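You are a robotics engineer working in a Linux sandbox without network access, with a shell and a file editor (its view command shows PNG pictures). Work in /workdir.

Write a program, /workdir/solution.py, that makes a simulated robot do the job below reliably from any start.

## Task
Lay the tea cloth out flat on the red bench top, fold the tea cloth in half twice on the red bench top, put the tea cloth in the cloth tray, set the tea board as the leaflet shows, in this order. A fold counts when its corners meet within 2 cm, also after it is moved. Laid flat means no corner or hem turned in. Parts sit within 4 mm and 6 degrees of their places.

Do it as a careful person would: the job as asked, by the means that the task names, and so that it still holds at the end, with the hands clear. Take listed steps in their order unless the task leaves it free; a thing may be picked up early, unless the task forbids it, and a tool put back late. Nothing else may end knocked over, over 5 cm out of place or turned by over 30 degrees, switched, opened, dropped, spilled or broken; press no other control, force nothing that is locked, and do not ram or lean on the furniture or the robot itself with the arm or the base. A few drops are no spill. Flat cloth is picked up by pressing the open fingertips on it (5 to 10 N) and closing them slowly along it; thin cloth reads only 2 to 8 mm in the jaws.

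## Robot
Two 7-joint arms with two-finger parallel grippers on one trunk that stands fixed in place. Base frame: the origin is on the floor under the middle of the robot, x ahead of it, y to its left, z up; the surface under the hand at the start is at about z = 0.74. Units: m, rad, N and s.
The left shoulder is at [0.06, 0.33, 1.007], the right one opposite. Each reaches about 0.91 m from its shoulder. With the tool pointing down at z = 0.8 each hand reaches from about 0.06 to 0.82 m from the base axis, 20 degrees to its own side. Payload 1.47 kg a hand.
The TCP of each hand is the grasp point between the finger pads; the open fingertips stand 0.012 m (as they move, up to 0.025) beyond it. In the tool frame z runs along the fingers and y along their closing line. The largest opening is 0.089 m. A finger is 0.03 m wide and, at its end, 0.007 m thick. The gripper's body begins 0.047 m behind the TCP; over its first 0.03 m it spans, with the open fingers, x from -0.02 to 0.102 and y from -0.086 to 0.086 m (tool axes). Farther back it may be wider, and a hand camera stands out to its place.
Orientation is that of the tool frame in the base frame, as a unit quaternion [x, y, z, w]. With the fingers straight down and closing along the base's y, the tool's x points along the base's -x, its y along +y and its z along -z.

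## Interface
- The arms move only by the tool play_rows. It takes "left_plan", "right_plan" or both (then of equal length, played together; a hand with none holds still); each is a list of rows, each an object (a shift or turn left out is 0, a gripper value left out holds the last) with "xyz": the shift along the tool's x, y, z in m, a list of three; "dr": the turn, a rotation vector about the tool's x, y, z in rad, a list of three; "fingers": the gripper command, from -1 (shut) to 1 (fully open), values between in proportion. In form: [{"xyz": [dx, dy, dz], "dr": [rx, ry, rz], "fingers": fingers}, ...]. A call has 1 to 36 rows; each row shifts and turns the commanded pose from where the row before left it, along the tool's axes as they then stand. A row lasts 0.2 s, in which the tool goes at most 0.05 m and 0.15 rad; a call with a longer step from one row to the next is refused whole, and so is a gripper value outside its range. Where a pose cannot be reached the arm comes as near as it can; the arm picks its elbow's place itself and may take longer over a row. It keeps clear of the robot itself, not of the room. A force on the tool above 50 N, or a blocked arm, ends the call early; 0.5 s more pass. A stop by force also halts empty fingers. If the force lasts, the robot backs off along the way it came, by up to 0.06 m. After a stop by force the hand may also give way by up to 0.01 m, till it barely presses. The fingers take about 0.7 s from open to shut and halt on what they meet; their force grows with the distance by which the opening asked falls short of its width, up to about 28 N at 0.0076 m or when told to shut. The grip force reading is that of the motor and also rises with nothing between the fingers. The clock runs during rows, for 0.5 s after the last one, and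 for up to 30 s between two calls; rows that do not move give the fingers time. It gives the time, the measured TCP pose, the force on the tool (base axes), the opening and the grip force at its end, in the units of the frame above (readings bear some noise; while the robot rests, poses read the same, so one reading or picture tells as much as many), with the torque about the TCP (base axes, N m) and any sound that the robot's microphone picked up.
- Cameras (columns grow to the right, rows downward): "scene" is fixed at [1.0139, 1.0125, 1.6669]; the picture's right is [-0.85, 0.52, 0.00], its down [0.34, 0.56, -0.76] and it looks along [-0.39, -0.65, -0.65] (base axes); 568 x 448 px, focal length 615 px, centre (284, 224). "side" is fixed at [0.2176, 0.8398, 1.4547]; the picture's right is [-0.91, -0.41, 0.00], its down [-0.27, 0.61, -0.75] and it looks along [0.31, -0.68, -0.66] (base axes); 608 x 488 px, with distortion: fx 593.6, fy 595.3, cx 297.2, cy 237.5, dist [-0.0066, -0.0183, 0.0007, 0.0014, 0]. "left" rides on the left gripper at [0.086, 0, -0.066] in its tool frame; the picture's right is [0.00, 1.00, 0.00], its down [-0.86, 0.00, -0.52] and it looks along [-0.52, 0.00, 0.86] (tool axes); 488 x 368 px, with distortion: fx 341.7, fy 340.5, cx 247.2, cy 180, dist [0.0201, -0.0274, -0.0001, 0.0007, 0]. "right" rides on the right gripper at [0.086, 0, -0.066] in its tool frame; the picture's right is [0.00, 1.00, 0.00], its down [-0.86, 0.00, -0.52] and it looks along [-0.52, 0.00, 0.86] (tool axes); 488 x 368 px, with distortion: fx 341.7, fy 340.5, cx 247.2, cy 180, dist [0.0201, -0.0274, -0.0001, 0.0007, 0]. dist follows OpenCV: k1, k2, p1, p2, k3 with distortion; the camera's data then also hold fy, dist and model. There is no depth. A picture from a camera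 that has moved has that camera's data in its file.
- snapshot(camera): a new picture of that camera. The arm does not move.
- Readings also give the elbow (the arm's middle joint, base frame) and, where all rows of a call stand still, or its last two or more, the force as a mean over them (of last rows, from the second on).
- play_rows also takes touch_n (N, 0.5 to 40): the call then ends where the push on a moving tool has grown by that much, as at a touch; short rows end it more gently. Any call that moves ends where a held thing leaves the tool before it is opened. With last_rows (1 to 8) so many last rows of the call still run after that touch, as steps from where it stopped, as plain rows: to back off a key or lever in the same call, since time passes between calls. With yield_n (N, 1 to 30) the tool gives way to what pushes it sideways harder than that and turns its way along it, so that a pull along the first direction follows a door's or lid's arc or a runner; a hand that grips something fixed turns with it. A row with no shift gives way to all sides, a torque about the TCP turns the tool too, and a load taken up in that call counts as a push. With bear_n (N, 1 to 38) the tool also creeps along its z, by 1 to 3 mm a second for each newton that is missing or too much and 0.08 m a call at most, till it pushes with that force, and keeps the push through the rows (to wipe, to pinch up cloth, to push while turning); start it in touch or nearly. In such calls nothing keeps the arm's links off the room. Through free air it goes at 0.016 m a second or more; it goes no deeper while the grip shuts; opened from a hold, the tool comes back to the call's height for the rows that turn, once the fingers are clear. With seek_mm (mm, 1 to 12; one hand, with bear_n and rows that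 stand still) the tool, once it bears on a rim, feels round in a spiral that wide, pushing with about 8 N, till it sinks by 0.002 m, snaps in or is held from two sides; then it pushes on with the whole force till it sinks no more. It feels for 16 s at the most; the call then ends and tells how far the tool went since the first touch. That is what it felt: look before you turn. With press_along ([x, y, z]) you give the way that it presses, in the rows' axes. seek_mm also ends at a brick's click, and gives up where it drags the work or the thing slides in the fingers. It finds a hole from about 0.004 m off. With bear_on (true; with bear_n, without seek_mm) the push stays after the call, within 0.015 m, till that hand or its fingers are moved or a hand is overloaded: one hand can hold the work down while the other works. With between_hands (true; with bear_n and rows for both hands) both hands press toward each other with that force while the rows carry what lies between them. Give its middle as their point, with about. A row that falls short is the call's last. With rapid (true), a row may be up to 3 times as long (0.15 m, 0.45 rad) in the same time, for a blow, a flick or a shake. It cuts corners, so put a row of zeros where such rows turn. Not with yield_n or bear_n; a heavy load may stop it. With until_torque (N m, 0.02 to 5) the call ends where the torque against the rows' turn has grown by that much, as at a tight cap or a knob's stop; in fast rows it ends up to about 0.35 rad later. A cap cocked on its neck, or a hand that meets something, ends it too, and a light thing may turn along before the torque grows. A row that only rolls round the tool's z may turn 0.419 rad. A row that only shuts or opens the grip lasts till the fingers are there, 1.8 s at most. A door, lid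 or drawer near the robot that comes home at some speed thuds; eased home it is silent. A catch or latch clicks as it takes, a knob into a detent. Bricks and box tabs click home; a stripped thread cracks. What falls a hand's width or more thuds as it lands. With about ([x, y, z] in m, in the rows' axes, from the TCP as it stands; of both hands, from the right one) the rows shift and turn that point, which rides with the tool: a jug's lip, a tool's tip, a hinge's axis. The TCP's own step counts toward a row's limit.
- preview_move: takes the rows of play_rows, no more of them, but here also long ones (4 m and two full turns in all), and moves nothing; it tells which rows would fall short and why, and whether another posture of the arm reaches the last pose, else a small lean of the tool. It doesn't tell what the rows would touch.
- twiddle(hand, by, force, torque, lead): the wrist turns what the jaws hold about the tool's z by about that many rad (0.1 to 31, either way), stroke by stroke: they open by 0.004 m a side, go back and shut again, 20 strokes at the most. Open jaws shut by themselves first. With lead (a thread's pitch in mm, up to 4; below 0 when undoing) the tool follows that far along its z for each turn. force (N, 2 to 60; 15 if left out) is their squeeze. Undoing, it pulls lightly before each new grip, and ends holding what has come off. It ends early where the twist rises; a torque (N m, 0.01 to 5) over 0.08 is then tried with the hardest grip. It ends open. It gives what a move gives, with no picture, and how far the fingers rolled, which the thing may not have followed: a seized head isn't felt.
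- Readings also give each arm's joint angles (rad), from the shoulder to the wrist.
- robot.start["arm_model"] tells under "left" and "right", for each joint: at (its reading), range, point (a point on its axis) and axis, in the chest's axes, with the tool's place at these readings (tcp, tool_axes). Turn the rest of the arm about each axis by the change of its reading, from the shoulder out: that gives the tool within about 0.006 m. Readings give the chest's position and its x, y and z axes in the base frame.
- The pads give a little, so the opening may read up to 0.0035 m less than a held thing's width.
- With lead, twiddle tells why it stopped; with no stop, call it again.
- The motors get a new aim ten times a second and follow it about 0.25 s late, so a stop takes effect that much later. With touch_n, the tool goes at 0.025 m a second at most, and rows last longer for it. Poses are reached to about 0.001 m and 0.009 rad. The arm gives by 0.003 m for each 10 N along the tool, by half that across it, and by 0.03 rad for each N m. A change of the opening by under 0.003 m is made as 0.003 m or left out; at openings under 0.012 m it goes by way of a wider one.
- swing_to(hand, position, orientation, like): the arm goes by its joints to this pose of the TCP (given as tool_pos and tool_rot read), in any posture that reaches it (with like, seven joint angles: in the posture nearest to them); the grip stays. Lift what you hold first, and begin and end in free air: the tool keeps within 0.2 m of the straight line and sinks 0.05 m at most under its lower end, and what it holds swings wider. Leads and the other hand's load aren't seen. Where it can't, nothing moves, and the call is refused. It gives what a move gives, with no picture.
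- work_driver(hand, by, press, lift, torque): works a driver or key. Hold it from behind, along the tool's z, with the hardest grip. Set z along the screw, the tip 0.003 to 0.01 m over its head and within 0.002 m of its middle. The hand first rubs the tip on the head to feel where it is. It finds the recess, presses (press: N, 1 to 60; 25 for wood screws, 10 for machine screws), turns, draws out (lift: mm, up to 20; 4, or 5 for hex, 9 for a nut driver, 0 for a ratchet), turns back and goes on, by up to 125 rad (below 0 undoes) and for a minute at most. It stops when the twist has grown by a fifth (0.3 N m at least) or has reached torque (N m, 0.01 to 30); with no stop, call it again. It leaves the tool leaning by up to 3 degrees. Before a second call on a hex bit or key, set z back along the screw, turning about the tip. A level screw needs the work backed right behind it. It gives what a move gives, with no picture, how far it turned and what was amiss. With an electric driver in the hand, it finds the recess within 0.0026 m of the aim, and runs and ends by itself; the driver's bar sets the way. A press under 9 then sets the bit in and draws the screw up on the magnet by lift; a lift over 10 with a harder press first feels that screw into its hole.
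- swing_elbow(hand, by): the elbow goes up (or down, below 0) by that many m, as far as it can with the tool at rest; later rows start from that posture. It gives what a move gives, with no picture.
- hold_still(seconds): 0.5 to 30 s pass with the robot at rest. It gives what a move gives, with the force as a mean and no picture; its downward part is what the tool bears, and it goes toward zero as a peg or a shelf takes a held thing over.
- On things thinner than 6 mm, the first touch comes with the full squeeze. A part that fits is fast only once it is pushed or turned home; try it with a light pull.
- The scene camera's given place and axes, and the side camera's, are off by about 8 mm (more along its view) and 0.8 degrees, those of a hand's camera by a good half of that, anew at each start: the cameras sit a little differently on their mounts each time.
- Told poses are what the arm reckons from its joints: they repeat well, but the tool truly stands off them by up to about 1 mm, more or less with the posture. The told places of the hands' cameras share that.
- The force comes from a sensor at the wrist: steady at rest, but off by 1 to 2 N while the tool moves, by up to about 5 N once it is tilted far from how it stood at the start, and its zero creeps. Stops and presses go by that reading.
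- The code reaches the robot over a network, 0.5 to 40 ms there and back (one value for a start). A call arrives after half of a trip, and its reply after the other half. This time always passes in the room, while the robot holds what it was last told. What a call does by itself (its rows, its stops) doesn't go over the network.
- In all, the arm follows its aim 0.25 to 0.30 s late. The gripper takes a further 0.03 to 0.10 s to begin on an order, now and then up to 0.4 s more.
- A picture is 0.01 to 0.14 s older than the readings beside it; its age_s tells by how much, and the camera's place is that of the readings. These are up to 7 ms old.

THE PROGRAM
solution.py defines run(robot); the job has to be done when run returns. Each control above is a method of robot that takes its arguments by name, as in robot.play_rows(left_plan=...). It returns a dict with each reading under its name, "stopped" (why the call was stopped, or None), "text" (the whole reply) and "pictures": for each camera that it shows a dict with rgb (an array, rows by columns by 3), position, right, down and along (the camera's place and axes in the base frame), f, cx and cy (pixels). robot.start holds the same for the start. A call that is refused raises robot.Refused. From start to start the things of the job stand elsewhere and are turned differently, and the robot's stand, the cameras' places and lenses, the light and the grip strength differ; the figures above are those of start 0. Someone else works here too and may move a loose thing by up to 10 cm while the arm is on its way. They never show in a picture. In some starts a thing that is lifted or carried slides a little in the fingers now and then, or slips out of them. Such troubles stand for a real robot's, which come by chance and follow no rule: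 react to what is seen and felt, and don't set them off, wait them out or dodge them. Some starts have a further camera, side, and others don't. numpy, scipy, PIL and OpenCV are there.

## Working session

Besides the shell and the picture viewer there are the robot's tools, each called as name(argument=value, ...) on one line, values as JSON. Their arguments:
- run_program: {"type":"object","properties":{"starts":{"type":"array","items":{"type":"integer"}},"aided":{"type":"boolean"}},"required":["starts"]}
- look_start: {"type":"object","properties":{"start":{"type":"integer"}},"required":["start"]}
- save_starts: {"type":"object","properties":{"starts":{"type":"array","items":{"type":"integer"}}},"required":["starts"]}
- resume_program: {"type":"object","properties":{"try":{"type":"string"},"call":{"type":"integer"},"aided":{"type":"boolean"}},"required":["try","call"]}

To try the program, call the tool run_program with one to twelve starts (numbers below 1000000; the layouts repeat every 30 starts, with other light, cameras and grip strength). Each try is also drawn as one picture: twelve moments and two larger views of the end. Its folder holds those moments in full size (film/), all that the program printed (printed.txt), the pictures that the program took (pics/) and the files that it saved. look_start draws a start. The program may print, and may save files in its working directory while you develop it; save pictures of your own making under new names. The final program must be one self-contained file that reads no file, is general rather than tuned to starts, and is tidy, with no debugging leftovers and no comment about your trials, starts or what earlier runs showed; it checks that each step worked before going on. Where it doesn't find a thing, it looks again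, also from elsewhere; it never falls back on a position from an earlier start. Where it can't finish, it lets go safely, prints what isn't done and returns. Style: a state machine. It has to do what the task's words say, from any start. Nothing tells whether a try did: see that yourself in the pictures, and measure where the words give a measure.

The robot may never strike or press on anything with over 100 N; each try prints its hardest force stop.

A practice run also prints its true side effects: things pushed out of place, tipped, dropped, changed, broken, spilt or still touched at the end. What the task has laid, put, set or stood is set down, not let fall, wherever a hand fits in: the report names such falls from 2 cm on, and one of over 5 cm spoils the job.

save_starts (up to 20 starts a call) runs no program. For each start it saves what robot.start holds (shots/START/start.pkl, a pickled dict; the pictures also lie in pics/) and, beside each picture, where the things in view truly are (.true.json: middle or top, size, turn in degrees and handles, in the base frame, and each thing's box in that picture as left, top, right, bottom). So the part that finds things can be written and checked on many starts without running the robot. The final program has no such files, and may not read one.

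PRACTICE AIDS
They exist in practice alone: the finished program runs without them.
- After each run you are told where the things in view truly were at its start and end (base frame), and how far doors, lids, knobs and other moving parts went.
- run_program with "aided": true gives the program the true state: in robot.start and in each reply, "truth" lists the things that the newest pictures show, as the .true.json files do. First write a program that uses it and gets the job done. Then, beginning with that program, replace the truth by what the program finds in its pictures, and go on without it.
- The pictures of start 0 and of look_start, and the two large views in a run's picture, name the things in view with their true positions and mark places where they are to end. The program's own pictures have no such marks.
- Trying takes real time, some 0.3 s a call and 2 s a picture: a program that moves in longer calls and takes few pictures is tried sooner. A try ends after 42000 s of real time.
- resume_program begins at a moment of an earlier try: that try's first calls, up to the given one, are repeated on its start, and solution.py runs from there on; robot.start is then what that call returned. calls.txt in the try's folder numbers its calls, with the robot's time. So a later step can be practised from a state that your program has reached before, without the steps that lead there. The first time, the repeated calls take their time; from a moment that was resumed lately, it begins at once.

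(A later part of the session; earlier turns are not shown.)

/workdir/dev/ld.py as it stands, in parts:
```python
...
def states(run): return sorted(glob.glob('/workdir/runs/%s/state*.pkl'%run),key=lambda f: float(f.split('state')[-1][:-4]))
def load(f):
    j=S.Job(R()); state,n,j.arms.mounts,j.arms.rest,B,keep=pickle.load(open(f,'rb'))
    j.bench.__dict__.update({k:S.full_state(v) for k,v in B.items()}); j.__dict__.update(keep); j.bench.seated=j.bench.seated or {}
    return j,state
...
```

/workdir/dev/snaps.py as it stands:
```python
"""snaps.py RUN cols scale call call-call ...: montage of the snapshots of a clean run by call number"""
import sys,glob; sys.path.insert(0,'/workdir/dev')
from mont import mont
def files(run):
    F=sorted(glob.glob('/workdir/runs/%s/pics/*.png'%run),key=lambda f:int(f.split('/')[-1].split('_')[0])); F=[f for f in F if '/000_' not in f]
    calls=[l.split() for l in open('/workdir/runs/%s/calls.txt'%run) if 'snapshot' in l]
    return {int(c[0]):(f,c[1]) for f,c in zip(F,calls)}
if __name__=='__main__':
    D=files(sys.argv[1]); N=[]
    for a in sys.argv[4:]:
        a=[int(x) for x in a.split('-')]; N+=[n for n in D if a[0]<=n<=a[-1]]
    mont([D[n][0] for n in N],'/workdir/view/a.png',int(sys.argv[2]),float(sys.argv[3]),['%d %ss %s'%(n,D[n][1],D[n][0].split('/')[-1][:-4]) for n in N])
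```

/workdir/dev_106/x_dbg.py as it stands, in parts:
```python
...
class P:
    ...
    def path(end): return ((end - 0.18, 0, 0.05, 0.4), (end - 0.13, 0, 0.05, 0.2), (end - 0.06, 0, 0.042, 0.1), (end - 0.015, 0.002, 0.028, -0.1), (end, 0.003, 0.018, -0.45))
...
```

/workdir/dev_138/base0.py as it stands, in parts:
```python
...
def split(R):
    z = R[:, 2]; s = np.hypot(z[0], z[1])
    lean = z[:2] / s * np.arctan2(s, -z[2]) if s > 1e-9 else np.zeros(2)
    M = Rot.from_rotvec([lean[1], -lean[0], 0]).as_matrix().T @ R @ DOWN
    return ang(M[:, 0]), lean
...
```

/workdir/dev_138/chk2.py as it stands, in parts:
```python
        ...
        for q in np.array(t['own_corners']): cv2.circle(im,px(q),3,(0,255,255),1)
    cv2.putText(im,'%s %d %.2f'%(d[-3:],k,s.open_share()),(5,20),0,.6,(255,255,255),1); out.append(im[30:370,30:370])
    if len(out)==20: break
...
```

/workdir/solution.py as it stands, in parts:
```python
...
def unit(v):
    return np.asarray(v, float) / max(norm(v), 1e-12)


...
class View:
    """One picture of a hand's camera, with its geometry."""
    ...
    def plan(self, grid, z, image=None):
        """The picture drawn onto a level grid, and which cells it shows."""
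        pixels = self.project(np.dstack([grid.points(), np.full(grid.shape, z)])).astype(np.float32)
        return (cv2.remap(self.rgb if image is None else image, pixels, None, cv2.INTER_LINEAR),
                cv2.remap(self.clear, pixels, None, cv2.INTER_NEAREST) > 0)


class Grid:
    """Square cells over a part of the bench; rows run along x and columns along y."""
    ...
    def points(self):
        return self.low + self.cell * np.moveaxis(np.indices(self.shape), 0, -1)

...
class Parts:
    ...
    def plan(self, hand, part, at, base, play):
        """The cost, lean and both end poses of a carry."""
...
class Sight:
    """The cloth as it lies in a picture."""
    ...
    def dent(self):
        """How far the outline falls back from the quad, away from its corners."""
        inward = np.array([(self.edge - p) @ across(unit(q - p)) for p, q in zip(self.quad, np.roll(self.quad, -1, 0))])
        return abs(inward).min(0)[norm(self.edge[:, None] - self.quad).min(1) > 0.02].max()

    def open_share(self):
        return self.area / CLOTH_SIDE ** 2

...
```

```bash
cd /workdir; sed -n 85,92p dev/m_parts.py; cat > /tmp/near.py <<'E'
import sys; sys.path.insert(0,'/workdir/dev')
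from ld import *
seen={}
for d in sorted(glob.glob('/workdir/runs/1[0-5]*_start*')):
    run=d.split('/')[-1]; s=int(run.split('start')[1])
    if s in seen: continue
    F=states(run)
    if len(F)<2: continue
    try: B=pickle.load(open(F[1],'rb'))[4]
    except Exception as e: continue
    if 'near' in B: seen[s]=(B['near'],B['ends'],B['zone'],B['tray'][1],B['board'][1],run)
last=None
for s in sorted(seen,key=lambda s:(s%30,s)):
    n,e,z,t,b,run=seen[s]
    if s%30!=last: print('\n%2d'%(s%30),'ends',np.round(e,2),'zone',np.round(z,2),'tray',np.round(t,2),'board',np.round(b,2),'near',end=' ')
    last=s%30; print('%.3f'%n,end=' ')
E
python3 /tmp/near.py; echo; grep -h "SEAT\|SEEK" runs/1[0-4]*/log.txt | awk '{print $1,$2}' | sort | uniq -c
```

```text
                lifts = ndimage.maximum_filter1d(lifts.max((1, 2)).clip(0), 3)
                poses[:, 2] += lifts
                cost += 15 * lifts.max() + 15 * lifts.mean() + 5 * np.maximum(0.33 - reach(hand, poses), 0).mean()
                cost += 2 * np.mean(self.bench.inset(poses) < 0.03) * (lean is not None)
                if cost < best[0] and all(in_reach(hand, pose) for pose in poses[1:-1:2]):
                    best = (cost, poses)
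        if best[1] is None:
            raise Trouble("the %s hand has no free way" % hand)
clock 00:46:31

 0 ends [-0.66  0.72] zone [0.52 0.  ] tray [0.66 0.33] board [0.43 0.4 ] near 0.325 0.320 0.325 0.325 
 1 ends [-0.42  0.98] zone [0.48 0.  ] tray [0.62 0.62] board [0.4 0.6] near 0.275 0.270 0.270 
 2 ends [-0.42  0.97] zone [0.5 0. ] tray [0.56 0.64] board [0.3  0.61] near 0.175 0.170 0.175 0.180 
 3 ends [-0.42  0.98] zone [ 0.46 -0.14] tray [0.72 0.62] board [0.41 0.61] near 0.275 0.275 0.275 0.275 
 4 ends [-0.77  0.63] zone [ 0.48 -0.14] tray [0.7  0.26] board [0.33 0.21] near 0.225 0.230 0.230 0.225 
 5 ends [-0.42  0.98] zone [0.48 0.  ] tray [0.64 0.52] board [0.41 0.59] near 0.270 0.280 0.275 
 6 ends [-0.46  0.94] zone [ 0.58 -0.02] tray [0.78 0.6 ] board [0.49 0.57] near 0.375 0.375 0.370 0.370 
 7 ends [-0.32  1.  ] zone [ 0.52 -0.01] tray [0.68 0.74] board [0.45 0.73] near 0.325 0.320 0.320 0.325 
 8 ends [-0.67  0.73] zone [ 0.46 -0.02] tray [0.67 0.3 ] board [0.35 0.4 ] near 0.225 0.220 0.235 0.230 
 9 ends [-0.66  0.73] zone [ 0.52 -0.05] tray [0.67 0.3 ] board [0.44 0.29] near 0.325 0.325 0.320 0.325 0.320 0.325 0.325 
10 ends [-0.56  0.83] zone [0.48 0.01] tray [0.69 0.43] board [0.35 0.36] near 0.220 0.225 
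11 ends [-0.46  0.92] zone [ 0.53 -0.06] tray [0.77 0.45] board [0.44 0.55] near 0.330 0.320 0.325 
12 ends [-0.42  0.98] zone [0.48 0.02] tray [0.66 0.63] board [0.38 0.57] near 0.270 0.275 
13 ends [-0.52  0.88] zone [0.48 0.03] tray [0.66 0.48] board [0.38 0.52] near 0.275 0.280 
14 ends [-0.62  0.78] zone [0.48 0.  ] tray [0.58 0.36] board [0.37 0.36] near 0.275 0.275 0.270 
15 ends [-0.47  0.93] zone [0.39 0.03] tray [0.52 0.55] board [0.29 0.51] near 0.170 0.170 0.165 
16 ends [-0.46  0.93] zone [ 0.52 -0.05] tray [0.76 0.53] board [0.42 0.5 ] near 0.325 0.330 
17 ends [-0.67  0.72] zone [0.52 0.  ] tray [0.74 0.37] board [0.45 0.39] near 0.325 0.325 0.325 0.325 
18 ends [-0.82  0.58] zone [ 0.57 -0.08] tray [0.72 0.22] board [0.5  0.31] near 0.380 0.365 0.370 
19 ends [-0.36  1.  ] zone [ 0.52 -0.08] tray [0.74 0.68] board [0.43 0.59] near 0.325 0.320 0.325 0.320 0.325 
20 ends [-0.47  0.94] zone [0.52 0.  ] tray [0.7 0.6] board [0.44 0.59] near 0.325 0.330 0.325 0.330 
21 ends [-0.48  0.92] zone [ 0.46 -0.02] tray [0.6  0.52] board [0.36 0.46] near 0.230 0.230 0.225 
22 ends [-0.52  0.88] zone [0.48 0.04] tray [0.66 0.53] board [0.4  0.42] near 0.270 0.275 0.275 0.280 
23 ends [-0.37  1.  ] zone [ 0.45 -0.05] tray [0.67 0.59] board [0.35 0.63] near 0.220 0.225 0.220 0.230 
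24 ends [-0.62  0.78] zone [0.48 0.06] tray [0.61 0.43] board [0.38 0.4 ] near 0.275 0.270 0.265 0.280 
25 ends [-0.62  0.78] zone [0.48 0.01] tray [0.68 0.32] board [0.38 0.41] near 0.270 0.275 0.275 0.275 
26 ends [-0.72  0.68] zone [ 0.48 -0.09] tray [0.71 0.32] board [0.4  0.25] near 0.275 0.275 0.275 0.275 0.275 
27 ends [-0.42  0.98] zone [ 0.43 -0.02] tray [0.6 0.6] board [0.34 0.6 ] near 0.230 0.220 0.235 0.220 
28 ends [-0.62  0.78] zone [0.48 0.01] tray [0.7  0.42] board [0.37 0.37] near 0.285 0.270 0.280 0.280 0.275 
29 ends [-0.81  0.58] zone [ 0.48 -0.12] tray [0.73 0.18] board [0.4  0.24] near 0.275 0.275 0.270 
     38 SEAT caddy
    129 SEAT cup
     34 SEAT lid
     37 SEAT pot
     34 SEAT strainer
     74 SEEK dz
```

```bash
cd /workdir; cat dev/ver.py | head -60; cat dev/trayl.py; grep -c "" runs/132_start405/log.txt; grep "^> \|scrape" runs/132_start405/log.txt | awk '{print $1,$2}' | sort | uniq -c; ls /tmp/*.py | tail -30; grep -l "695" /tmp/*.py dev/*.py
```

```text
import numpy as np, itertools, sys
def check(name, corners, board, turn, pot, caddy, cups, strainer, lid):
    c=np.array(corners); gap=max(np.linalg.norm(a-b) for a,b in itertools.combinations(c,2))
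    best=None
    for t in (turn, turn+180):
        a=np.radians(t); R=np.array([[np.cos(a),-np.sin(a)],[np.sin(a),np.cos(a)]])
        at=lambda p: np.array(board)+R@p
        e=[np.linalg.norm(at([-.048,.038])-p) for p in (pot,strainer,lid)]+[np.linalg.norm(at([.048,.038])-caddy)]
        e+=[min(np.linalg.norm(at([x,-.038])-p) for p in cups) for x in (-.096,-.032,.032,.096)]
        if best is None or max(e)<max(best): best=e
    print(name,'corners %.1f mm'%(1000*gap),'parts',np.round(1000*np.array(best),1))
"""trayl.py RUNPREFIX: last tray look of each clean run, with the measures"""
import sys,json,glob; sys.path.insert(0,'/workdir/dev')
from ld import *
from snaps import files
def view(f):
    p=json.load(open(f)); p['rgb']=cv2.imread(f[:-4]+'png')[...,::-1].copy(); return S.View(p,.089)
def last_looks(run):
    out=[]
    for n,(f,t) in files(run).items():
        f=f[:-3]+'json'
        if 'left' not in f: continue
        p=json.load(open(f)); e,a=np.array(p['position']),np.array(p['along']); d=(.74-e[2])/a[2]; at=(e+d*a)[:2]+[.06*d,0]
        if min(abs(d-.35),abs(d-.3))<.003 and abs(p['right'][1])>.97: out.append((n,f,at))
    return out
if __name__=='__main__':
  ims=[]
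  for d in sorted(sum([glob.glob('/workdir/runs/%s*'%a) for a in sys.argv[1:]],[])):
    run=d.split('/')[-1]
    for n,f,at in last_looks(run)[::-1]:
        v=view(f); G=S.Grid(at-.3,at+.3,.0015)
        try: s=S.Sight(v,G,S.norm(G.points()-at)<.15,.013)
        except Exception as e: continue
        if not s.is_stack(): continue
        ways=s.middles-np.roll(s.middles,2,0)
        print(run,n,np.round(1000*s.sides),'dent %.1f'%(1000*s.dent()),'gaps',[(round(S.angle_of(w),1),round(1000*s.corner_gap(S.angle_of(w)),1)) for w in ways],'diag',np.round(1000*S.norm(s.quad[:2]-s.quad[2:])))
        G=S.Grid(s.centre-.11,s.centre+.11,.22/380); im=v.plan(G,.753)[0][::-1,::-1,::-1][:380,:380].copy(); cv2.putText(im,run,(2,12),0,.42,(0,255,255),1); ims.append(im); break
  cols=4; ims+=[0*ims[0]]*(-len(ims)%cols)
  cv2.imwrite('/workdir/view/a.png',np.vstack([np.hstack(ims[i:i+cols]) for i in range(0,len(ims),cols)]))
490
      9 > clear
     17 > draw_hem
      1 > fold
     49 > judge
      5 > lay_anew
      7 > scrape
      4 > shake_out
      2 > slide_heap
     12 > smooth
      1 > wake
      1 scrape -1.4
      2 scrape -1.6
      2 scrape -1.7
      1 scrape -2.4
      1 scrape -3.0
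      1 scrape 1.6
      1 scrape 2.3
      1 scrape 3.0
      2 scrape 3.1
/tmp/b.py
/tmp/c2.py
/tmp/e.py
/tmp/e1.py
/tmp/ed1.py
/tmp/ff.py
/tmp/g.py
/tmp/h.py
/tmp/lay2.py
/tmp/lid.py
/tmp/miss.py
/tmp/near.py
/tmp/p.py
/tmp/p1.py
/tmp/s.py
/tmp/s138.py
/tmp/sw.py
/tmp/t.py
/tmp/t1.py
/tmp/t2.py
/tmp/u.py
/tmp/v.py
/tmp/v1.py
/tmp/v2.py
/tmp/v3.py
/tmp/v4.py
/tmp/v5.py
/tmp/v6.py
/tmp/why.py
/tmp/z.py
```

```bash
cd /workdir; for d in runs/13[2-7]_* runs/139_* runs/14[0-5]_*; do [ -f $d/log.txt ] && awk -v d=$(basename $d) '/^> /{st=$2} /max2d/{m=$0} /^notch/{print d, st, $2, m}' $d/log.txt; done | sed 's/  */ /g' | cut -c1-170
```

```text
132_start402 fold .018 max2d 13 max3d 13 [[-1 -1 2] [1 6 2] [-5 -5 4] [4 -1 1]] top .767
132_start402 judge_tray .014 max2d 10 max3d 10 [[1 -1 7] [-3 4 9] [-2 -6 10] [4 1 6]] top .769
132_start403 fold .004 max2d 6 max3d 10 [[-1 2 2] [2 1 8] [-2 -4 9] [0 2 1]] top .755
132_start403 judge_tray .014 max2d 7 max3d 10 [[-2 1 8] [-1 2 13] [4 -3 14] [-1 1 6]] top .76
132_start404 fold .004 max2d 12 max3d 13 [[0 4 4] [-3 -8 6] [3 2 1] [0 2 2]] top .764
132_start404 judge_tray .006 max2d 12 max3d 12 [[-4 -1 9] [8 -2 11] [-1 2 6] [-2 1 8]] top .764
132_start405 fold .022 max2d 23 max3d 25 [[-7 -13 10] [2 8 1] [1 6 2] [3 -2 16]] top .769
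132_start406 fold .008 max2d 9 max3d 9 [[-3 1 4] [5 1 4] [1 2 6] [-2 -4 2]] top .762
132_start406 judge_tray .014 max2d 14 max3d 15 [[-1 -5 9] [-1 4 9] [-2 6 10] [4 -7 6]] top .769
132_start407 fold .007 max2d 4 max3d 5 [[0 3 3] [3 -1 4] [-1 -1 6] [0 -2 1]] top .76
132_start407 judge_tray .008 max2d 4 max3d 4 [[-1 2 8] [1 0 9] [-1 -2 10] [0 -1 6]] top .763
132_start408 fold .008 max2d 7 max3d 12 [[3 3 9] [3 -2 11] [-4 1 1] [-2 -3 2]] top .76
132_start408 judge_tray .016 max2d 14 max3d 15 [[-4 6 13] [1 6 14] [0 -7 6] [3 -6 7]] top .766
132_start409 fold .012 max2d 9 max3d 17 [[0 2 3] [0 1 1] [-4 -4 16] [4 1 18]] top .758
132_start409 judge_tray .014 max2d 10 max3d 20 [[-3 2 8] [-2 0 6] [3 -6 23] [1 4 25]] top .765
132_start410 fold .009 max2d 4 max3d 6 [[1 1 3] [1 1 4] [-3 -2 6] [2 -1 1]] top .764
132_start410 judge_tray .010 max2d 7 max3d 8 [[0 2 8] [0 1 10] [-1 -5 11] [2 0 6]] top .762
132_start411 fold .006 max2d 5 max3d 10 [[-1 -1 6] [2 1 8] [-3 -2 10] [2 2 1]] top .758
132_start411 judge_tray .005 max2d 5 max3d 9 [[-1 -1 10] [-1 0 13] [0 -3 14] [0 2 6]] top .77
132_start412 fold .004 max2d 4 max3d 7 [[-2 1 3] [1 -2 4] [-1 0 8] [2 0 1]] top .764
132_start412 judge_tray .018 max2d 16 max3d 17 [[-1 -5 8] [1 -4 9] [-1 11 13] [1 -3 6]] top .772
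132_start413 fold .018 max2d 20 max3d 20 [[2 5 3] [1 0 4] [-8 -10 6] [6 4 1]] top .765
132_start413 judge_tray .010 max2d 8 max3d 8 [[-1 -2 8] [0 -3 9] [-1 5 11] [1 -1 6]] top .763
133_start414 fold .010 max2d 13 max3d 14 [[-4 7 3] [-4 -1 7] [5 -3 1] [2 -3 3]] top .761
133_start414 judge_tray .004 max2d 12 max3d 12 [[-7 -2 9] [1 -3 12] [4 3 6] [3 1 8]] top .765
133_start415 fold .008 max2d 5 max3d 7 [[-1 2 3] [0 1 5] [-1 -3 6] [2 0 1]] top .76
133_start415 judge_tray .027 max2d 5 max3d 6 [[-2 0 8] [-1 1 9] [3 -1 11] [1 0 6]] top .763
133_start415 judge_tray .012 max2d 5 max3d 6 [[-2 0 8] [-1 1 9] [3 -1 11] [1 0 6]] top .763
133_start416 fold .004 max2d 6 max3d 6 [[-2 2 3] [3 -1 5] [-1 -1 6] [0 -1 1]] top .761
133_start416 judge_tray .008 max2d 6 max3d 7 [[-3 0 8] [0 2 10] [3 -2 11] [0 0 6]] top .763
133_start417 fold .011 max2d 11 max3d 12 [[1 -1 2] [-1 6 4] [-4 0 6] [4 -4 1]] top .769
133_start417 judge_tray .008 max2d 12 max3d 12 [[3 -1 8] [-6 1 9] [-2 -1 11] [6 1 6]] top .768
133_start418 fold .004 max2d 4 max3d 6 [[-2 1 3] [2 1 4] [-1 1 6] [1 -2 1]] top .762
133_start418 judge_tray .008 max2d 3 max3d 5 [[-1 0 8] [1 1 9] [-1 -1 11] [1 0 6]] top .762
133_start419 fold .004 max2d 6 max3d 8 [[-1 -1 3] [1 2 3] [-3 1 5] [2 -3 1]] top .762
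133_start419 judge_tray .006 max2d 7 max3d 8 [[1 -2 8] [-3 2 9] [-1 -1 10] [4 0 6]] top .766
133_start420 fold .006 max2d 11 max3d 13 [[0 -3 4] [1 5 6] [-1 5 8] [1 -7 1]] top .762
133_start420 judge_tray .004 max2d 12 max3d 13 [[3 -1 9] [-5 1 11] [-4 0 12] [7 1 6]] top .767
133_start422 fold .011 max2d 10 max3d 11 [[3 4 3] [0 -6 6] [-1 1 1] [-2 0 2]] top .758
133_start422 judge_tray .014 max2d 15 max3d 15 [[-3 7 8] [8 -3 11] [-4 -2 6] [-3 -2 8]] top .765
133_start424 fold .014 max2d 9 max3d 10 [[0 -2 3] [2 5 3] [-5 -1 6] [3 -1 1]] top .765
133_start424 judge_tray .010 max2d 8 max3d 9 [[2 -1 8] [-5 2 9] [0 -2 10] [3 1 6]] top .768
133_start426 fold .008 max2d 10 max3d 10 [[-4 -1 4] [4 3 4] [0 3 6] [-2 -5 1]] top .762
133_start426 judge_tray .006 max2d 92 max3d 92 [[-2 11 1] [-8 4 3] [-41 -1 1] [50 -13 1]] top .775
133_start426 judge_tray .006 max2d 92 max3d 92 [[-2 11 1] [-8 4 3] [-41 -1 1] [50 -13 1]] top .775
133_start435 fold .010 max2d 8 max3d 8 [[-3 -2 3] [4 3 4] [2 3 5] [-2 -4 1]] top .761
133_start435 judge_tray .013 max2d 12 max3d 12 [[0 0 8] [-2 4 8] [-1 2 10] [3 -7 6]] top .768
136_start440 fold .009 max2d 8 max3d 9 [[1 -1 2] [1 4 4] [-4 1 5] [2 -4 1]] top .763
136_start440 judge_tray .007 max2d 9 max3d 9 [[2 1 7] [-2 4 9] [-3 0 10] [3 -3 6]] top .766
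136_start441 fold .006 max2d 7 max3d 7 [[0 -3 5] [0 1 1] [-4 1 3] [3 2 4]] top .758
136_start441 judge_tray .020 max2d 19 max3d 19 [[1 11 10] [1 -8 6] [0 -4 7] [-1 0 8]] top .77
136_start442 fold .009 max2d 6 max3d 15 [[-3 -3 15] [2 1 1] [0 3 3] [1 -1 15]] top .756
136_start442 judge_tray .009 max2d 7 max3d 18 [[3 -3 23] [0 0 6] [-3 1 8] [2 0 23]] top .763
136_start443 fold .016 max2d 16 max3d 16 [[2 -5 2] [1 10 1] [-7 0 4] [4 -6 1]] top .766
136_start443 judge_tray .009 max2d 18 max3d 18 [[6 0 7] [-10 1 6] [-6 -2 8] [8 1 6]] top .765
136_start444 fold .006 max2d 10 max3d 17 [[-1 -6 15] [1 4 1] [-1 4 3] [2 -3 5]] top .759
136_start444 judge_tray .010 max2d 11 max3d 18 [[6 -2 21] [-4 0 6] [-5 1 8] [3 1 10]] top .761
136_start445 fold .012 max2d 9 max3d 10 [[2 2 1] [4 -2 3] [-1 5 4] [-4 -4 7]] top .76
136_start445 judge_tray .014 max2d 9 max3d 9 [[-1 2 6] [3 2 8] [-4 1 9] [3 -4 12]] top .761
136_start446 fold .008 max2d 8 max3d 9 [[-2 3 5] [1 -1 6] [-3 -3 6] [3 2 1]] top .766
136_start446 judge_tray .003 max2d 6 max3d 6 [[-4 0 10] [0 1 11] [2 -1 11] [0 0 6]] top .764
136_start447 fold .008 max2d 9 max3d 10 [[1 6 4] [1 -3 7] [-1 -1 1] [-2 -3 2]] top .781
136_start448 fold .008 max2d 6 max3d 7 [[-1 -2 3] [1 4 4] [-2 1 5] [2 -3 1]] top .762
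136_start448 judge_tray .010 max2d 6 max3d 7 [[1 -2 8] [0 4 9] [-2 -2 11] [0 -2 6]] top .77
136_start452 fold .006 max2d 6 max3d 8 [[-1 1 4] [2 -1 5] [-1 -3 6] [-1 3 1]] top .763
136_start452 judge_tray .005 max2d 9 max3d 11 [[-3 1 10] [3 4 11] [5 -3 11] [-5 0 6]] top .764
136_start456 fold .004 max2d 6 max3d 8 [[0 0 3] [1 2 4] [-3 1 5] [1 -4 1]] top .762
136_start456 judge_tray .007 max2d 6 max3d 7 [[0 0 8] [1 2 9] [-1 0 11] [1 -4 6]] top .764
136_start469 fold .011 max2d 9 max3d 10 [[0 1 3] [3 3 4] [-4 -3 9] [2 -1 1]] top .765
136_start469 judge_tray .010 max2d 7 max3d 9 [[0 1 8] [-1 3 9] [1 -4 13] [2 1 6]] top .765
141_start514 fold .017 max2d 13 max3d 14 [[-2 -1 3] [5 6 4] [-5 -3 7] [0 -2 1]] top .764
141_start514 judge_tray .014 max2d 10 max3d 10 [[1 -3 8] [-5 3 9] [0 2 11] [3 -3 6]] top .767
141_start518 fold .006 max2d 8 max3d 9 [[-1 2 3] [1 0 4] [-4 -3 6] [4 0 1]] top .758
141_start518 judge_tray .009 max2d 6 max3d 7 [[-3 1 8] [-1 2 9] [2 -4 11] [1 2 6]] top .76
141_start527 fold .008 max2d 7 max3d 8 [[2 3 3] [-1 -3 7] [-1 1 1] [1 -2 2]] top .759
141_start527 judge_tray .013 max2d 11 max3d 12 [[2 7 9] [5 -2 12] [-5 -3 6] [-2 -3 8]] top .765
141_start530 fold .006 max2d 4 max3d 6 [[-1 1 3] [2 1 4] [-1 1 6] [1 -2 1]] top .762
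141_start530 judge_tray .006 max2d 4 max3d 6 [[0 1 8] [0 1 10] [-2 -2 11] [2 -1 6]] top .764
141_start536 fold .014 max2d 12 max3d 12 [[-1 1 3] [4 4 4] [-4 -5 6] [2 -1 1]] top .766
141_start536 judge_tray .010 max2d 9 max3d 10 [[0 -1 8] [-4 3 9] [4 -2 12] [1 1 6]] top .766
141_start538 fold .006 max2d 4 max3d 6 [[-2 1 3] [1 0 5] [-2 -1 6] [2 -1 1]] top .762
141_start538 judge_tray .006 max2d 4 max3d 7 [[-1 1 8] [0 1 9] [-2 -3 11] [1 0 6]] top .761
141_start539 fold .006 max2d 5 max3d 7 [[0 2 2] [0 0 4] [-2 0 6] [3 -2 1]] top .766
141_start539 judge_tray .006 max2d 6 max3d 6 [[-3 0 7] [-1 1 9] [0 0 11] [3 -1 6]] top .762
141_start549 fold .006 max2d 7 max3d 8 [[0 1 3] [2 1 4] [-4 -1 5] [3 -1 1]] top .76
141_start549 judge_tray .013 max2d 7 max3d 7 [[-1 1 8] [-1 2 9] [2 -4 10] [2 2 6]] top .763
141_start579 fold .012 max2d 6 max3d 10 [[-3 -2 11] [-1 -2 1] [1 0 2] [1 3 8]] top .758
141_start579 judge_tray .012 max2d 7 max3d 11 [[3 -2 16] [1 -1 6] [-2 1 7] [-3 1 14]] top .766
141_start579 judge_tray .011 max2d 7 max3d 11 [[3 -2 16] [1 -1 6] [-2 1 7] [-3 1 14]] top .766
141_start579 judge_tray .012 max2d 7 max3d 11 [[3 -2 16] [1 -1 6] [-2 1 7] [-3 1 14]] top .766
141_start579 judge_tray .012 max2d 7 max3d 11 [[3 -2 16] [1 -1 6] [-2 1 7] [-3 1 14]] top .766
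141_start609 fold .006 max2d 7 max3d 8 [[-3 4 3] [2 -1 5] [-3 -3 5] [4 0 1]] top .759
141_start609 judge_tray .004 max2d 8 max3d 9 [[-5 -1 8] [0 1 10] [3 -2 12] [0 2 6]] top .762
143_start519 .006 max2d 6 max3d 8 [[1 2 4] [-1 -5 6] [-1 2 1] [-1 2 3]] top .76
144_start519 .008 max2d 8 max3d 8 [[2 3 4] [-1 -4 7] [0 0 1] [0 0 3]] top .758
145_start519 .006 max2d 6 max3d 8 [[2 2 4] [1 -4 7] [-2 1 1] [-2 1 3]] top .761
```

```bash
cd /workdir; python3 dev/trayl.py 156_start 146_start645 138_start489; grep -h "489\|645" /tmp/v*.py /tmp/s138.py | cut -c1-200; python3 dev/looks.py 156_start693 s 4 380 430 600; cp view/a.png view/693s.png;  python3 dev/trayl.py 156_start 146_start645 138_start489 > /dev/null
```

```text
clock 00:47:02
138_start489 1958 [138. 150. 153. 145.] dent 3.4 gaps [(2.9, np.float64(3.8)), (-1.9, np.float64(19.3)), (-0.3, np.float64(3.9)), (1.3, np.float64(9.5))] diag [209. 205.]
146_start645 846 [155. 160. 150. 148.] dent 3.4 gaps [(3.0, np.float64(5.6)), (-1.7, np.float64(7.7)), (-0.1, np.float64(13.3)), (1.4, np.float64(5.1))] diag [217. 216.]
156_start686 462 [139. 152. 145. 140.] dent 3.8 gaps [(-3.1, np.float64(3.8)), (-1.6, np.float64(5.8)), (0.0, np.float64(3.8)), (1.6, np.float64(10.6))] diag [205. 202.]
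156_start687 392 [146. 151. 147. 149.] dent 1.5 gaps [(3.0, np.float64(5.8)), (-1.7, np.float64(3.8)), (-0.1, np.float64(9.6)), (1.5, np.float64(3.8))] diag [208. 211.]
156_start688 389 [146. 149. 147. 146.] dent 1.9 gaps [(1.9, np.float64(7.5)), (-2.8, np.float64(3.8)), (-1.2, np.float64(7.6)), (0.3, np.float64(5.8))] diag [210. 205.]
156_start689 286 [143. 149. 145. 148.] dent 1.3 gaps [(2.9, np.float64(7.6)), (-1.9, np.float64(7.6)), (-0.3, np.float64(3.8)), (1.3, np.float64(6.4))] diag [206. 206.]
156_start690 436 [145. 156. 143. 140.] dent 3.8 gaps [(1.9, np.float64(5.8)), (-2.8, np.float64(7.6)), (-1.2, np.float64(5.7)), (0.3, np.float64(3.9))] diag [207. 206.]
156_start691 2118 [136. 156. 140. 135.] dent 6.4 gaps [(2.9, np.float64(5.8)), (-1.8, np.float64(11.7)), (-0.2, np.float64(24.9)), (1.4, np.float64(15.1))] diag [202. 198.]
156_start693 2676 [147. 143. 141. 146.] dent 1.9 gaps [(1.8, np.float64(9.4)), (-3.0, np.float64(5.7)), (-1.4, np.float64(17.6)), (0.2, np.float64(17.4))] diag [206. 202.]
156_start694 309 [142. 153. 147. 145.] dent 1.7 gaps [(2.9, np.float64(7.6)), (-1.9, np.float64(7.4)), (-0.2, np.float64(3.7)), (1.3, np.float64(9.6))] diag [211. 204.]
156_start695 539 [144. 139. 147. 145.] dent 1.2 gaps [(1.6, np.float64(5.7)), (-3.1, np.float64(7.7)), (-1.5, np.float64(5.6)), (0.1, np.float64(5.7))] diag [201. 205.]
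156_start702 374 [143. 150. 144. 147.] dent 1.7 gaps [(2.1, np.float64(7.6)), (-2.6, np.float64(5.7)), (-1.0, np.float64(3.8)), (0.5, np.float64(9.8))] diag [208. 205.]
156_start703 480 [142. 154. 143. 132.] dent 3.8 gaps [(2.9, np.float64(7.7)), (-1.8, np.float64(3.8)), (-0.2, np.float64(7.5)), (1.4, np.float64(6.5))] diag [198. 206.]
clock 00:47:04
446 500_left.json; 468 523_left.json; 479 534_left.json; 490 545_left.json; 496 552_left.json; 514 570_left.json; 517 573_left.json; 558 615_left.json; 561 618_left.json; 
```

View /workdir/view/a.png

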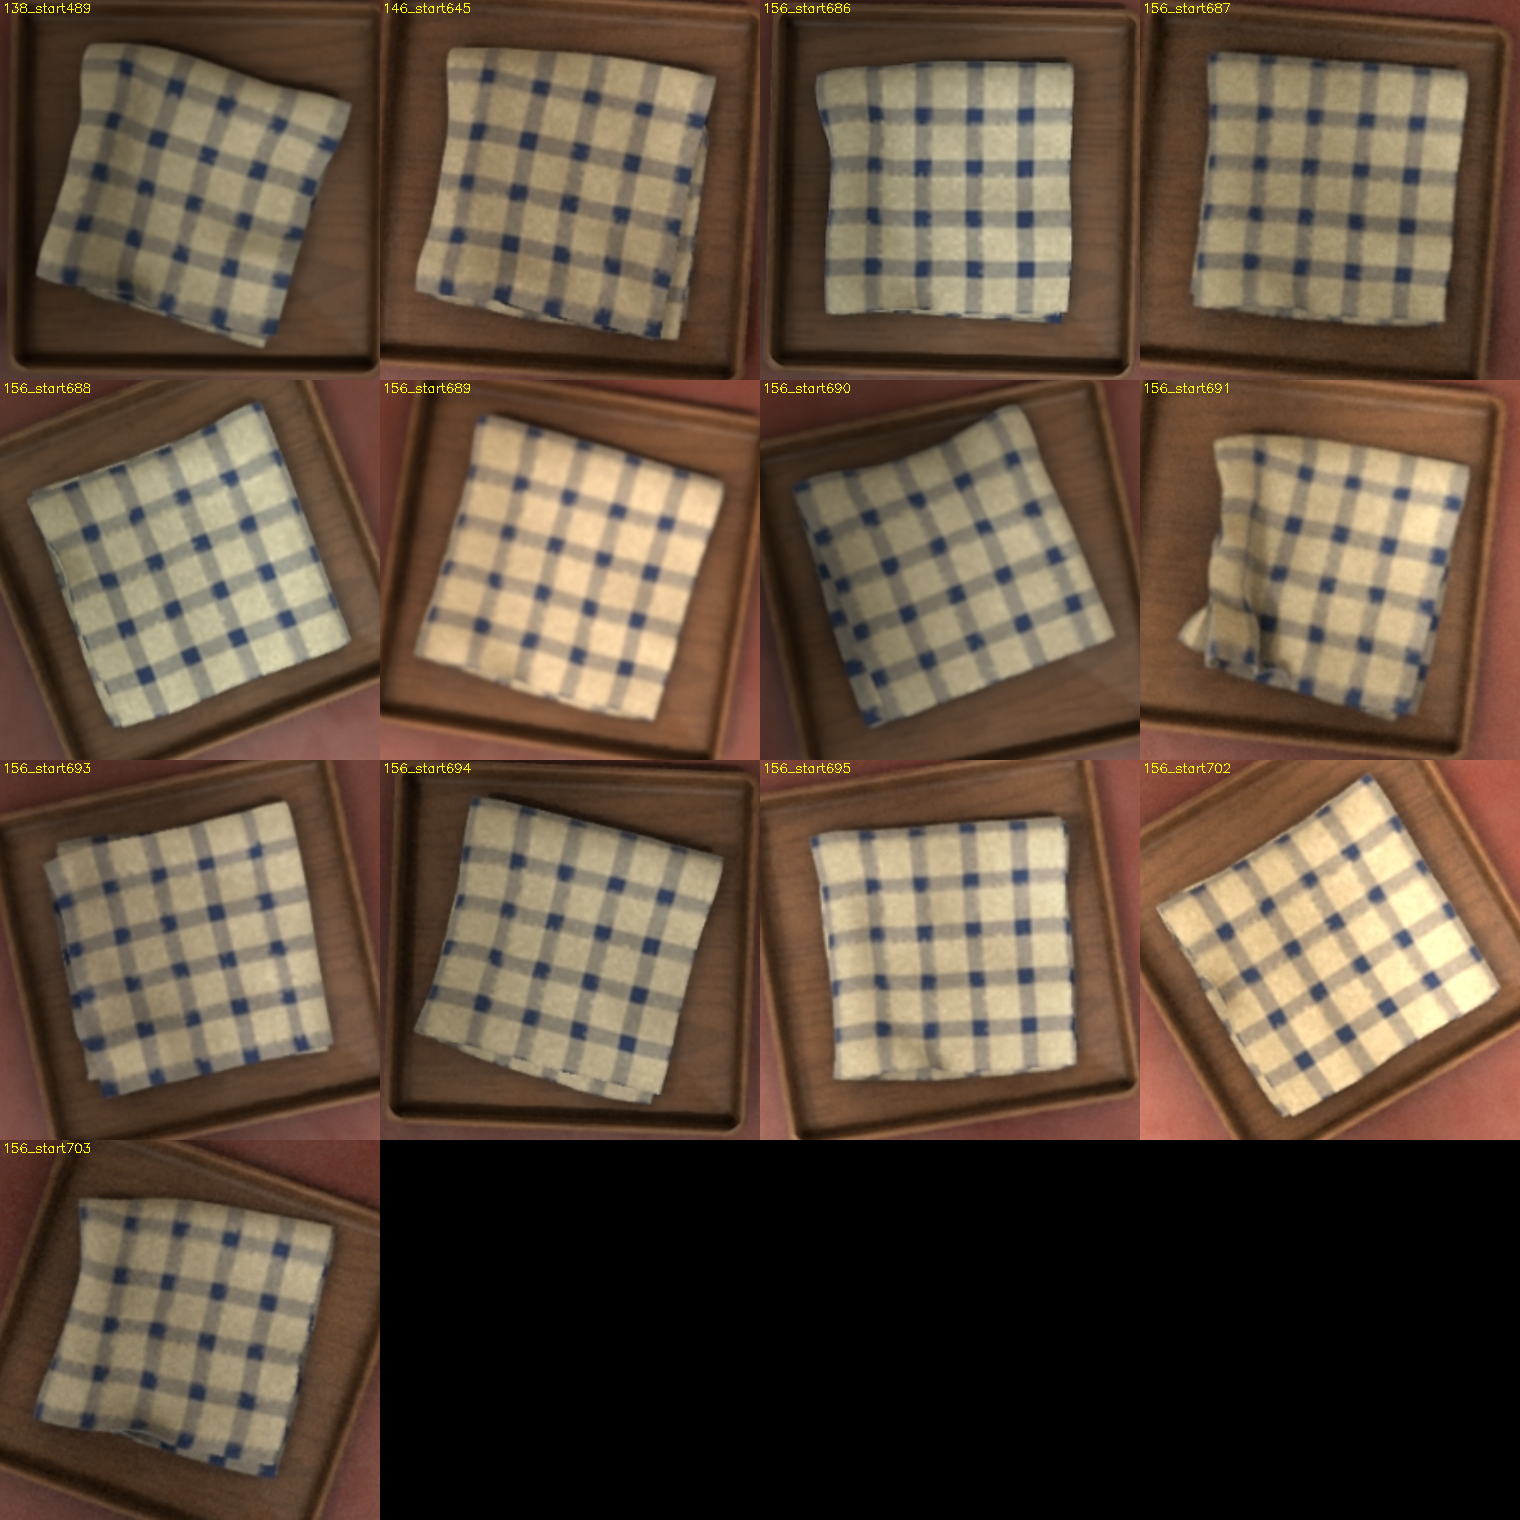

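```bash
cd /workdir; cat > dev/ears.py <<'E'
"""ears.py RUN from to every: close-ups of the bluntest corner in the judge looks"""
import sys,json,glob; sys.path.insert(0,'/workdir/dev')
from ld import *
from snaps import files
ims=[]
for a in sys.argv[1:]:
  run,lo,hi,ev=a.split(':'); k=0
  for n,(f,t) in files(run).items():
    if 'left' not in f or not int(lo)<=n<=int(hi): continue
    p=json.load(open(f[:-3]+'json')); e,al=np.array(p['position']),np.array(p['along']); d=(.74-e[2])/al[2]; at=(e+d*al)[:2]+[.06*d,0]
    if abs(d-.53)>.006: continue
    k+=1
    if k%int(ev): continue
    p['rgb']=cv2.imread(f)[...,::-1].copy(); v=S.View(p,.089); G=S.Grid(at-.3,at+.3,.0015)
    s=S.Sight(v,G,abs(G.points()-at).max(-1)<.21,.002)
    if s.open_share()<.85: continue
    c=s.quad[np.argmax(s.cuts)]; c=c+.025*S.unit(s.centre-c); G=S.Grid(c-.05,c+.05,.1/190); im=v.plan(G,.745)[0][::-1,::-1,::-1][:190,:190].copy()
    cv2.putText(im,'%s %d %.2f'%(run[-3:],n,s.open_share()),(2,12),0,.42,(0,255,255),1); cv2.putText(im,'%s %d %d'%(np.round(1000*s.cuts).astype(int),1000*s.sides.min(),1000*s.dent()),(2,186),0,.42,(0,255,255),1); ims.append(im)
cols=8; ims+=[0*ims[0]]*(-len(ims)%cols)
cv2.imwrite('/workdir/view/a.png',np.vstack([np.hstack(ims[i:i+cols]) for i in range(0,len(ims),cols)]))
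E
python3 dev/ears.py 156_start693:700:2600:2 156_start691:0:2100:3; for s in 686 689 691 692 693; do stat -c '%y %n' runs/156_start$s/solution.py runs/156_start$s/calls.txt $(ls -tr runs/156_start$s/pics/*.png | sed -n '5p;$p') | cut -c12-19,36-; tail -1 runs/156_start$s/calls.txt; done
```

```text
clock 00:47:31
21:15:47 runs/156_start686/solution.py
00:00:00 runs/156_start686/calls.txt
00:00:00 runs/156_start686/pics/823_left.png
00:00:00 runs/156_start686/pics/000_left.png
806 1499.5 s play_rows
21:15:45 runs/156_start689/solution.py
00:00:00 runs/156_start689/calls.txt
00:00:00 runs/156_start689/pics/719_left.png
00:00:00 runs/156_start689/pics/000_left.png
705 1289.9 s play_rows
21:15:17 runs/156_start691/solution.py
00:00:00 runs/156_start691/calls.txt
00:00:00 runs/156_start691/pics/923_left.png
00:00:00 runs/156_start691/pics/000_left.png
4850 8975.1 s play_rows
21:15:17 runs/156_start692/solution.py
00:00:00 runs/156_start692/calls.txt
00:00:00 runs/156_start692/pics/902_left.png
00:00:00 runs/156_start692/pics/000_left.png
3247 7788.1 s play_rows
21:15:17 runs/156_start693/solution.py
00:00:00 runs/156_start693/calls.txt
00:00:00 runs/156_start693/pics/894_left.png
00:00:00 runs/156_start693/pics/000_left.png
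2938 7050.5 s play_rows
```

View /workdir/view/a.png

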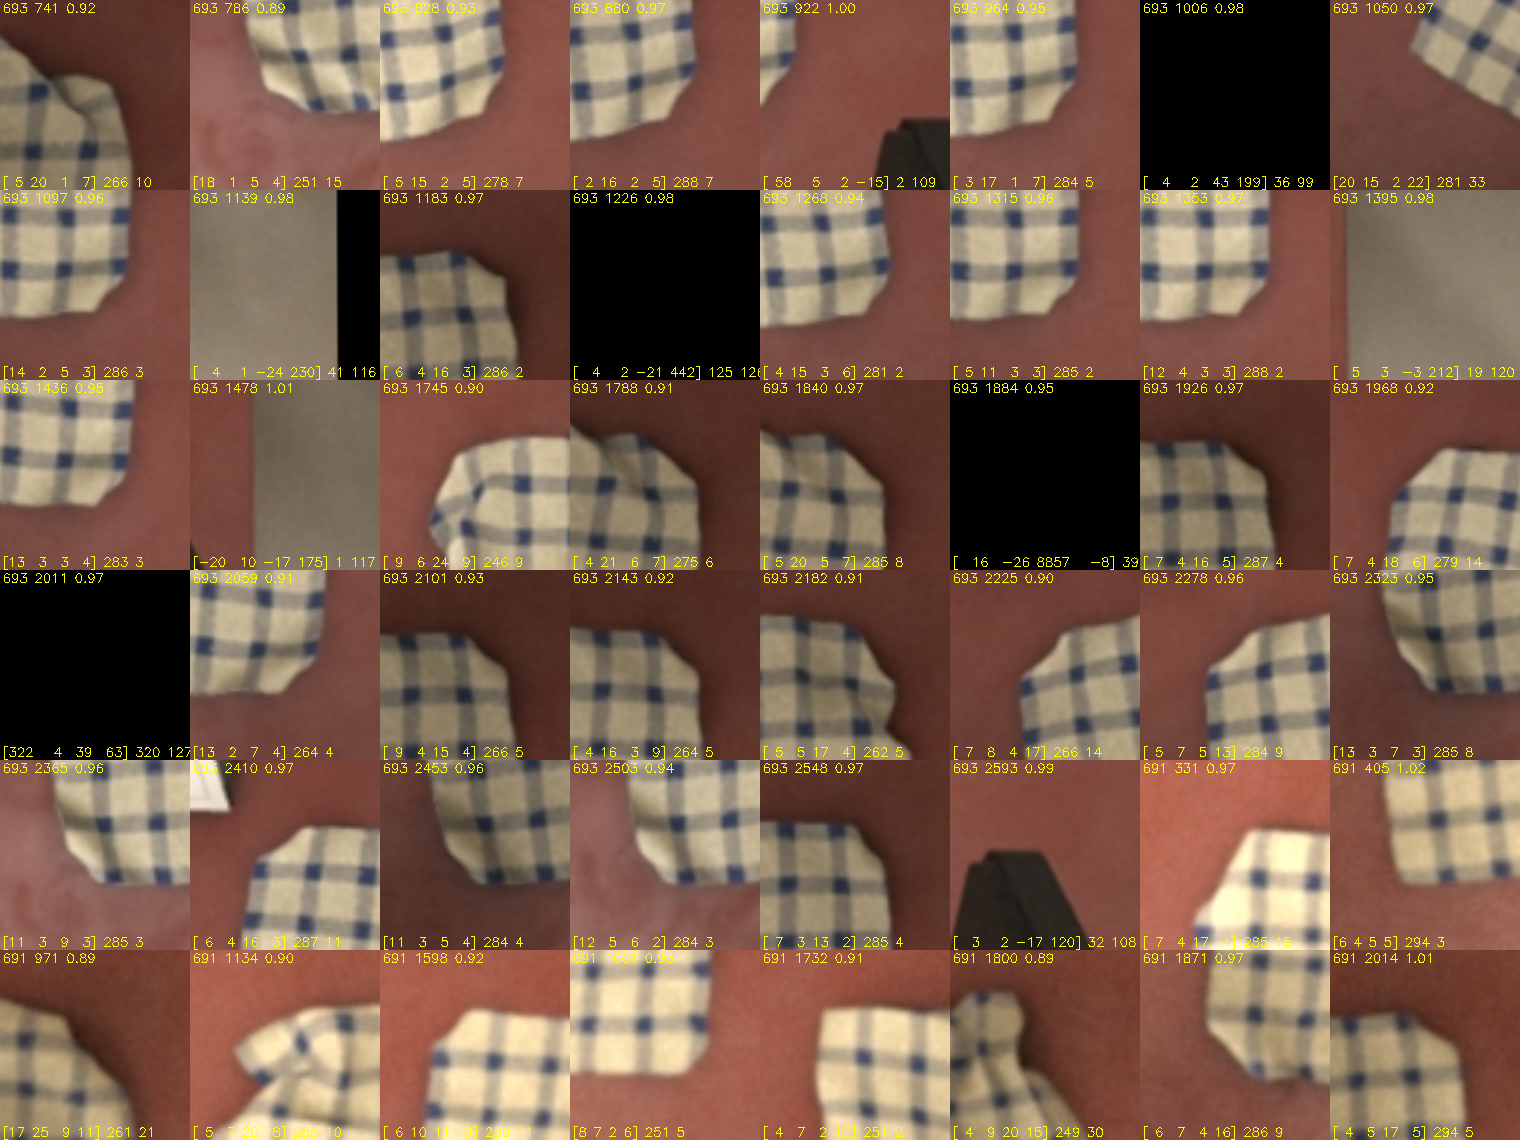

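```bash
cd /workdir; python3 dev/looks.py 156_start691 s 5 300 0 2200; cp view/a.png view/691s.png; python3 dev/looks.py 156_start693 s 5 300 430 600; python3 -c "
import cv2,numpy as np
a=cv2.imread('/workdir/view/a.png'); b=cv2.imread('/workdir/view/691s.png'); cv2.imwrite('/workdir/view/a.png',np.vstack([a,b]))"
```

```text
clock 00:47:53
421 472_left.json; 1202 1275_left.json; 1219 1292_left.json; 1228 1302_left.json; 1239 1313_left.json; 1242 1316_left.json; 2047 2131_left.json; 2064 2148_left.json; 2075 2159_left.json; 2086 2170_left.json; 2092 2176_left.json; 2118 2203_left.json; clock 00:47:54
446 500_left.json; 468 523_left.json; 479 534_left.json; 490 545_left.json; 496 552_left.json; 514 570_left.json; 517 573_left.json; 558 615_left.json; 561 618_left.json; 
```

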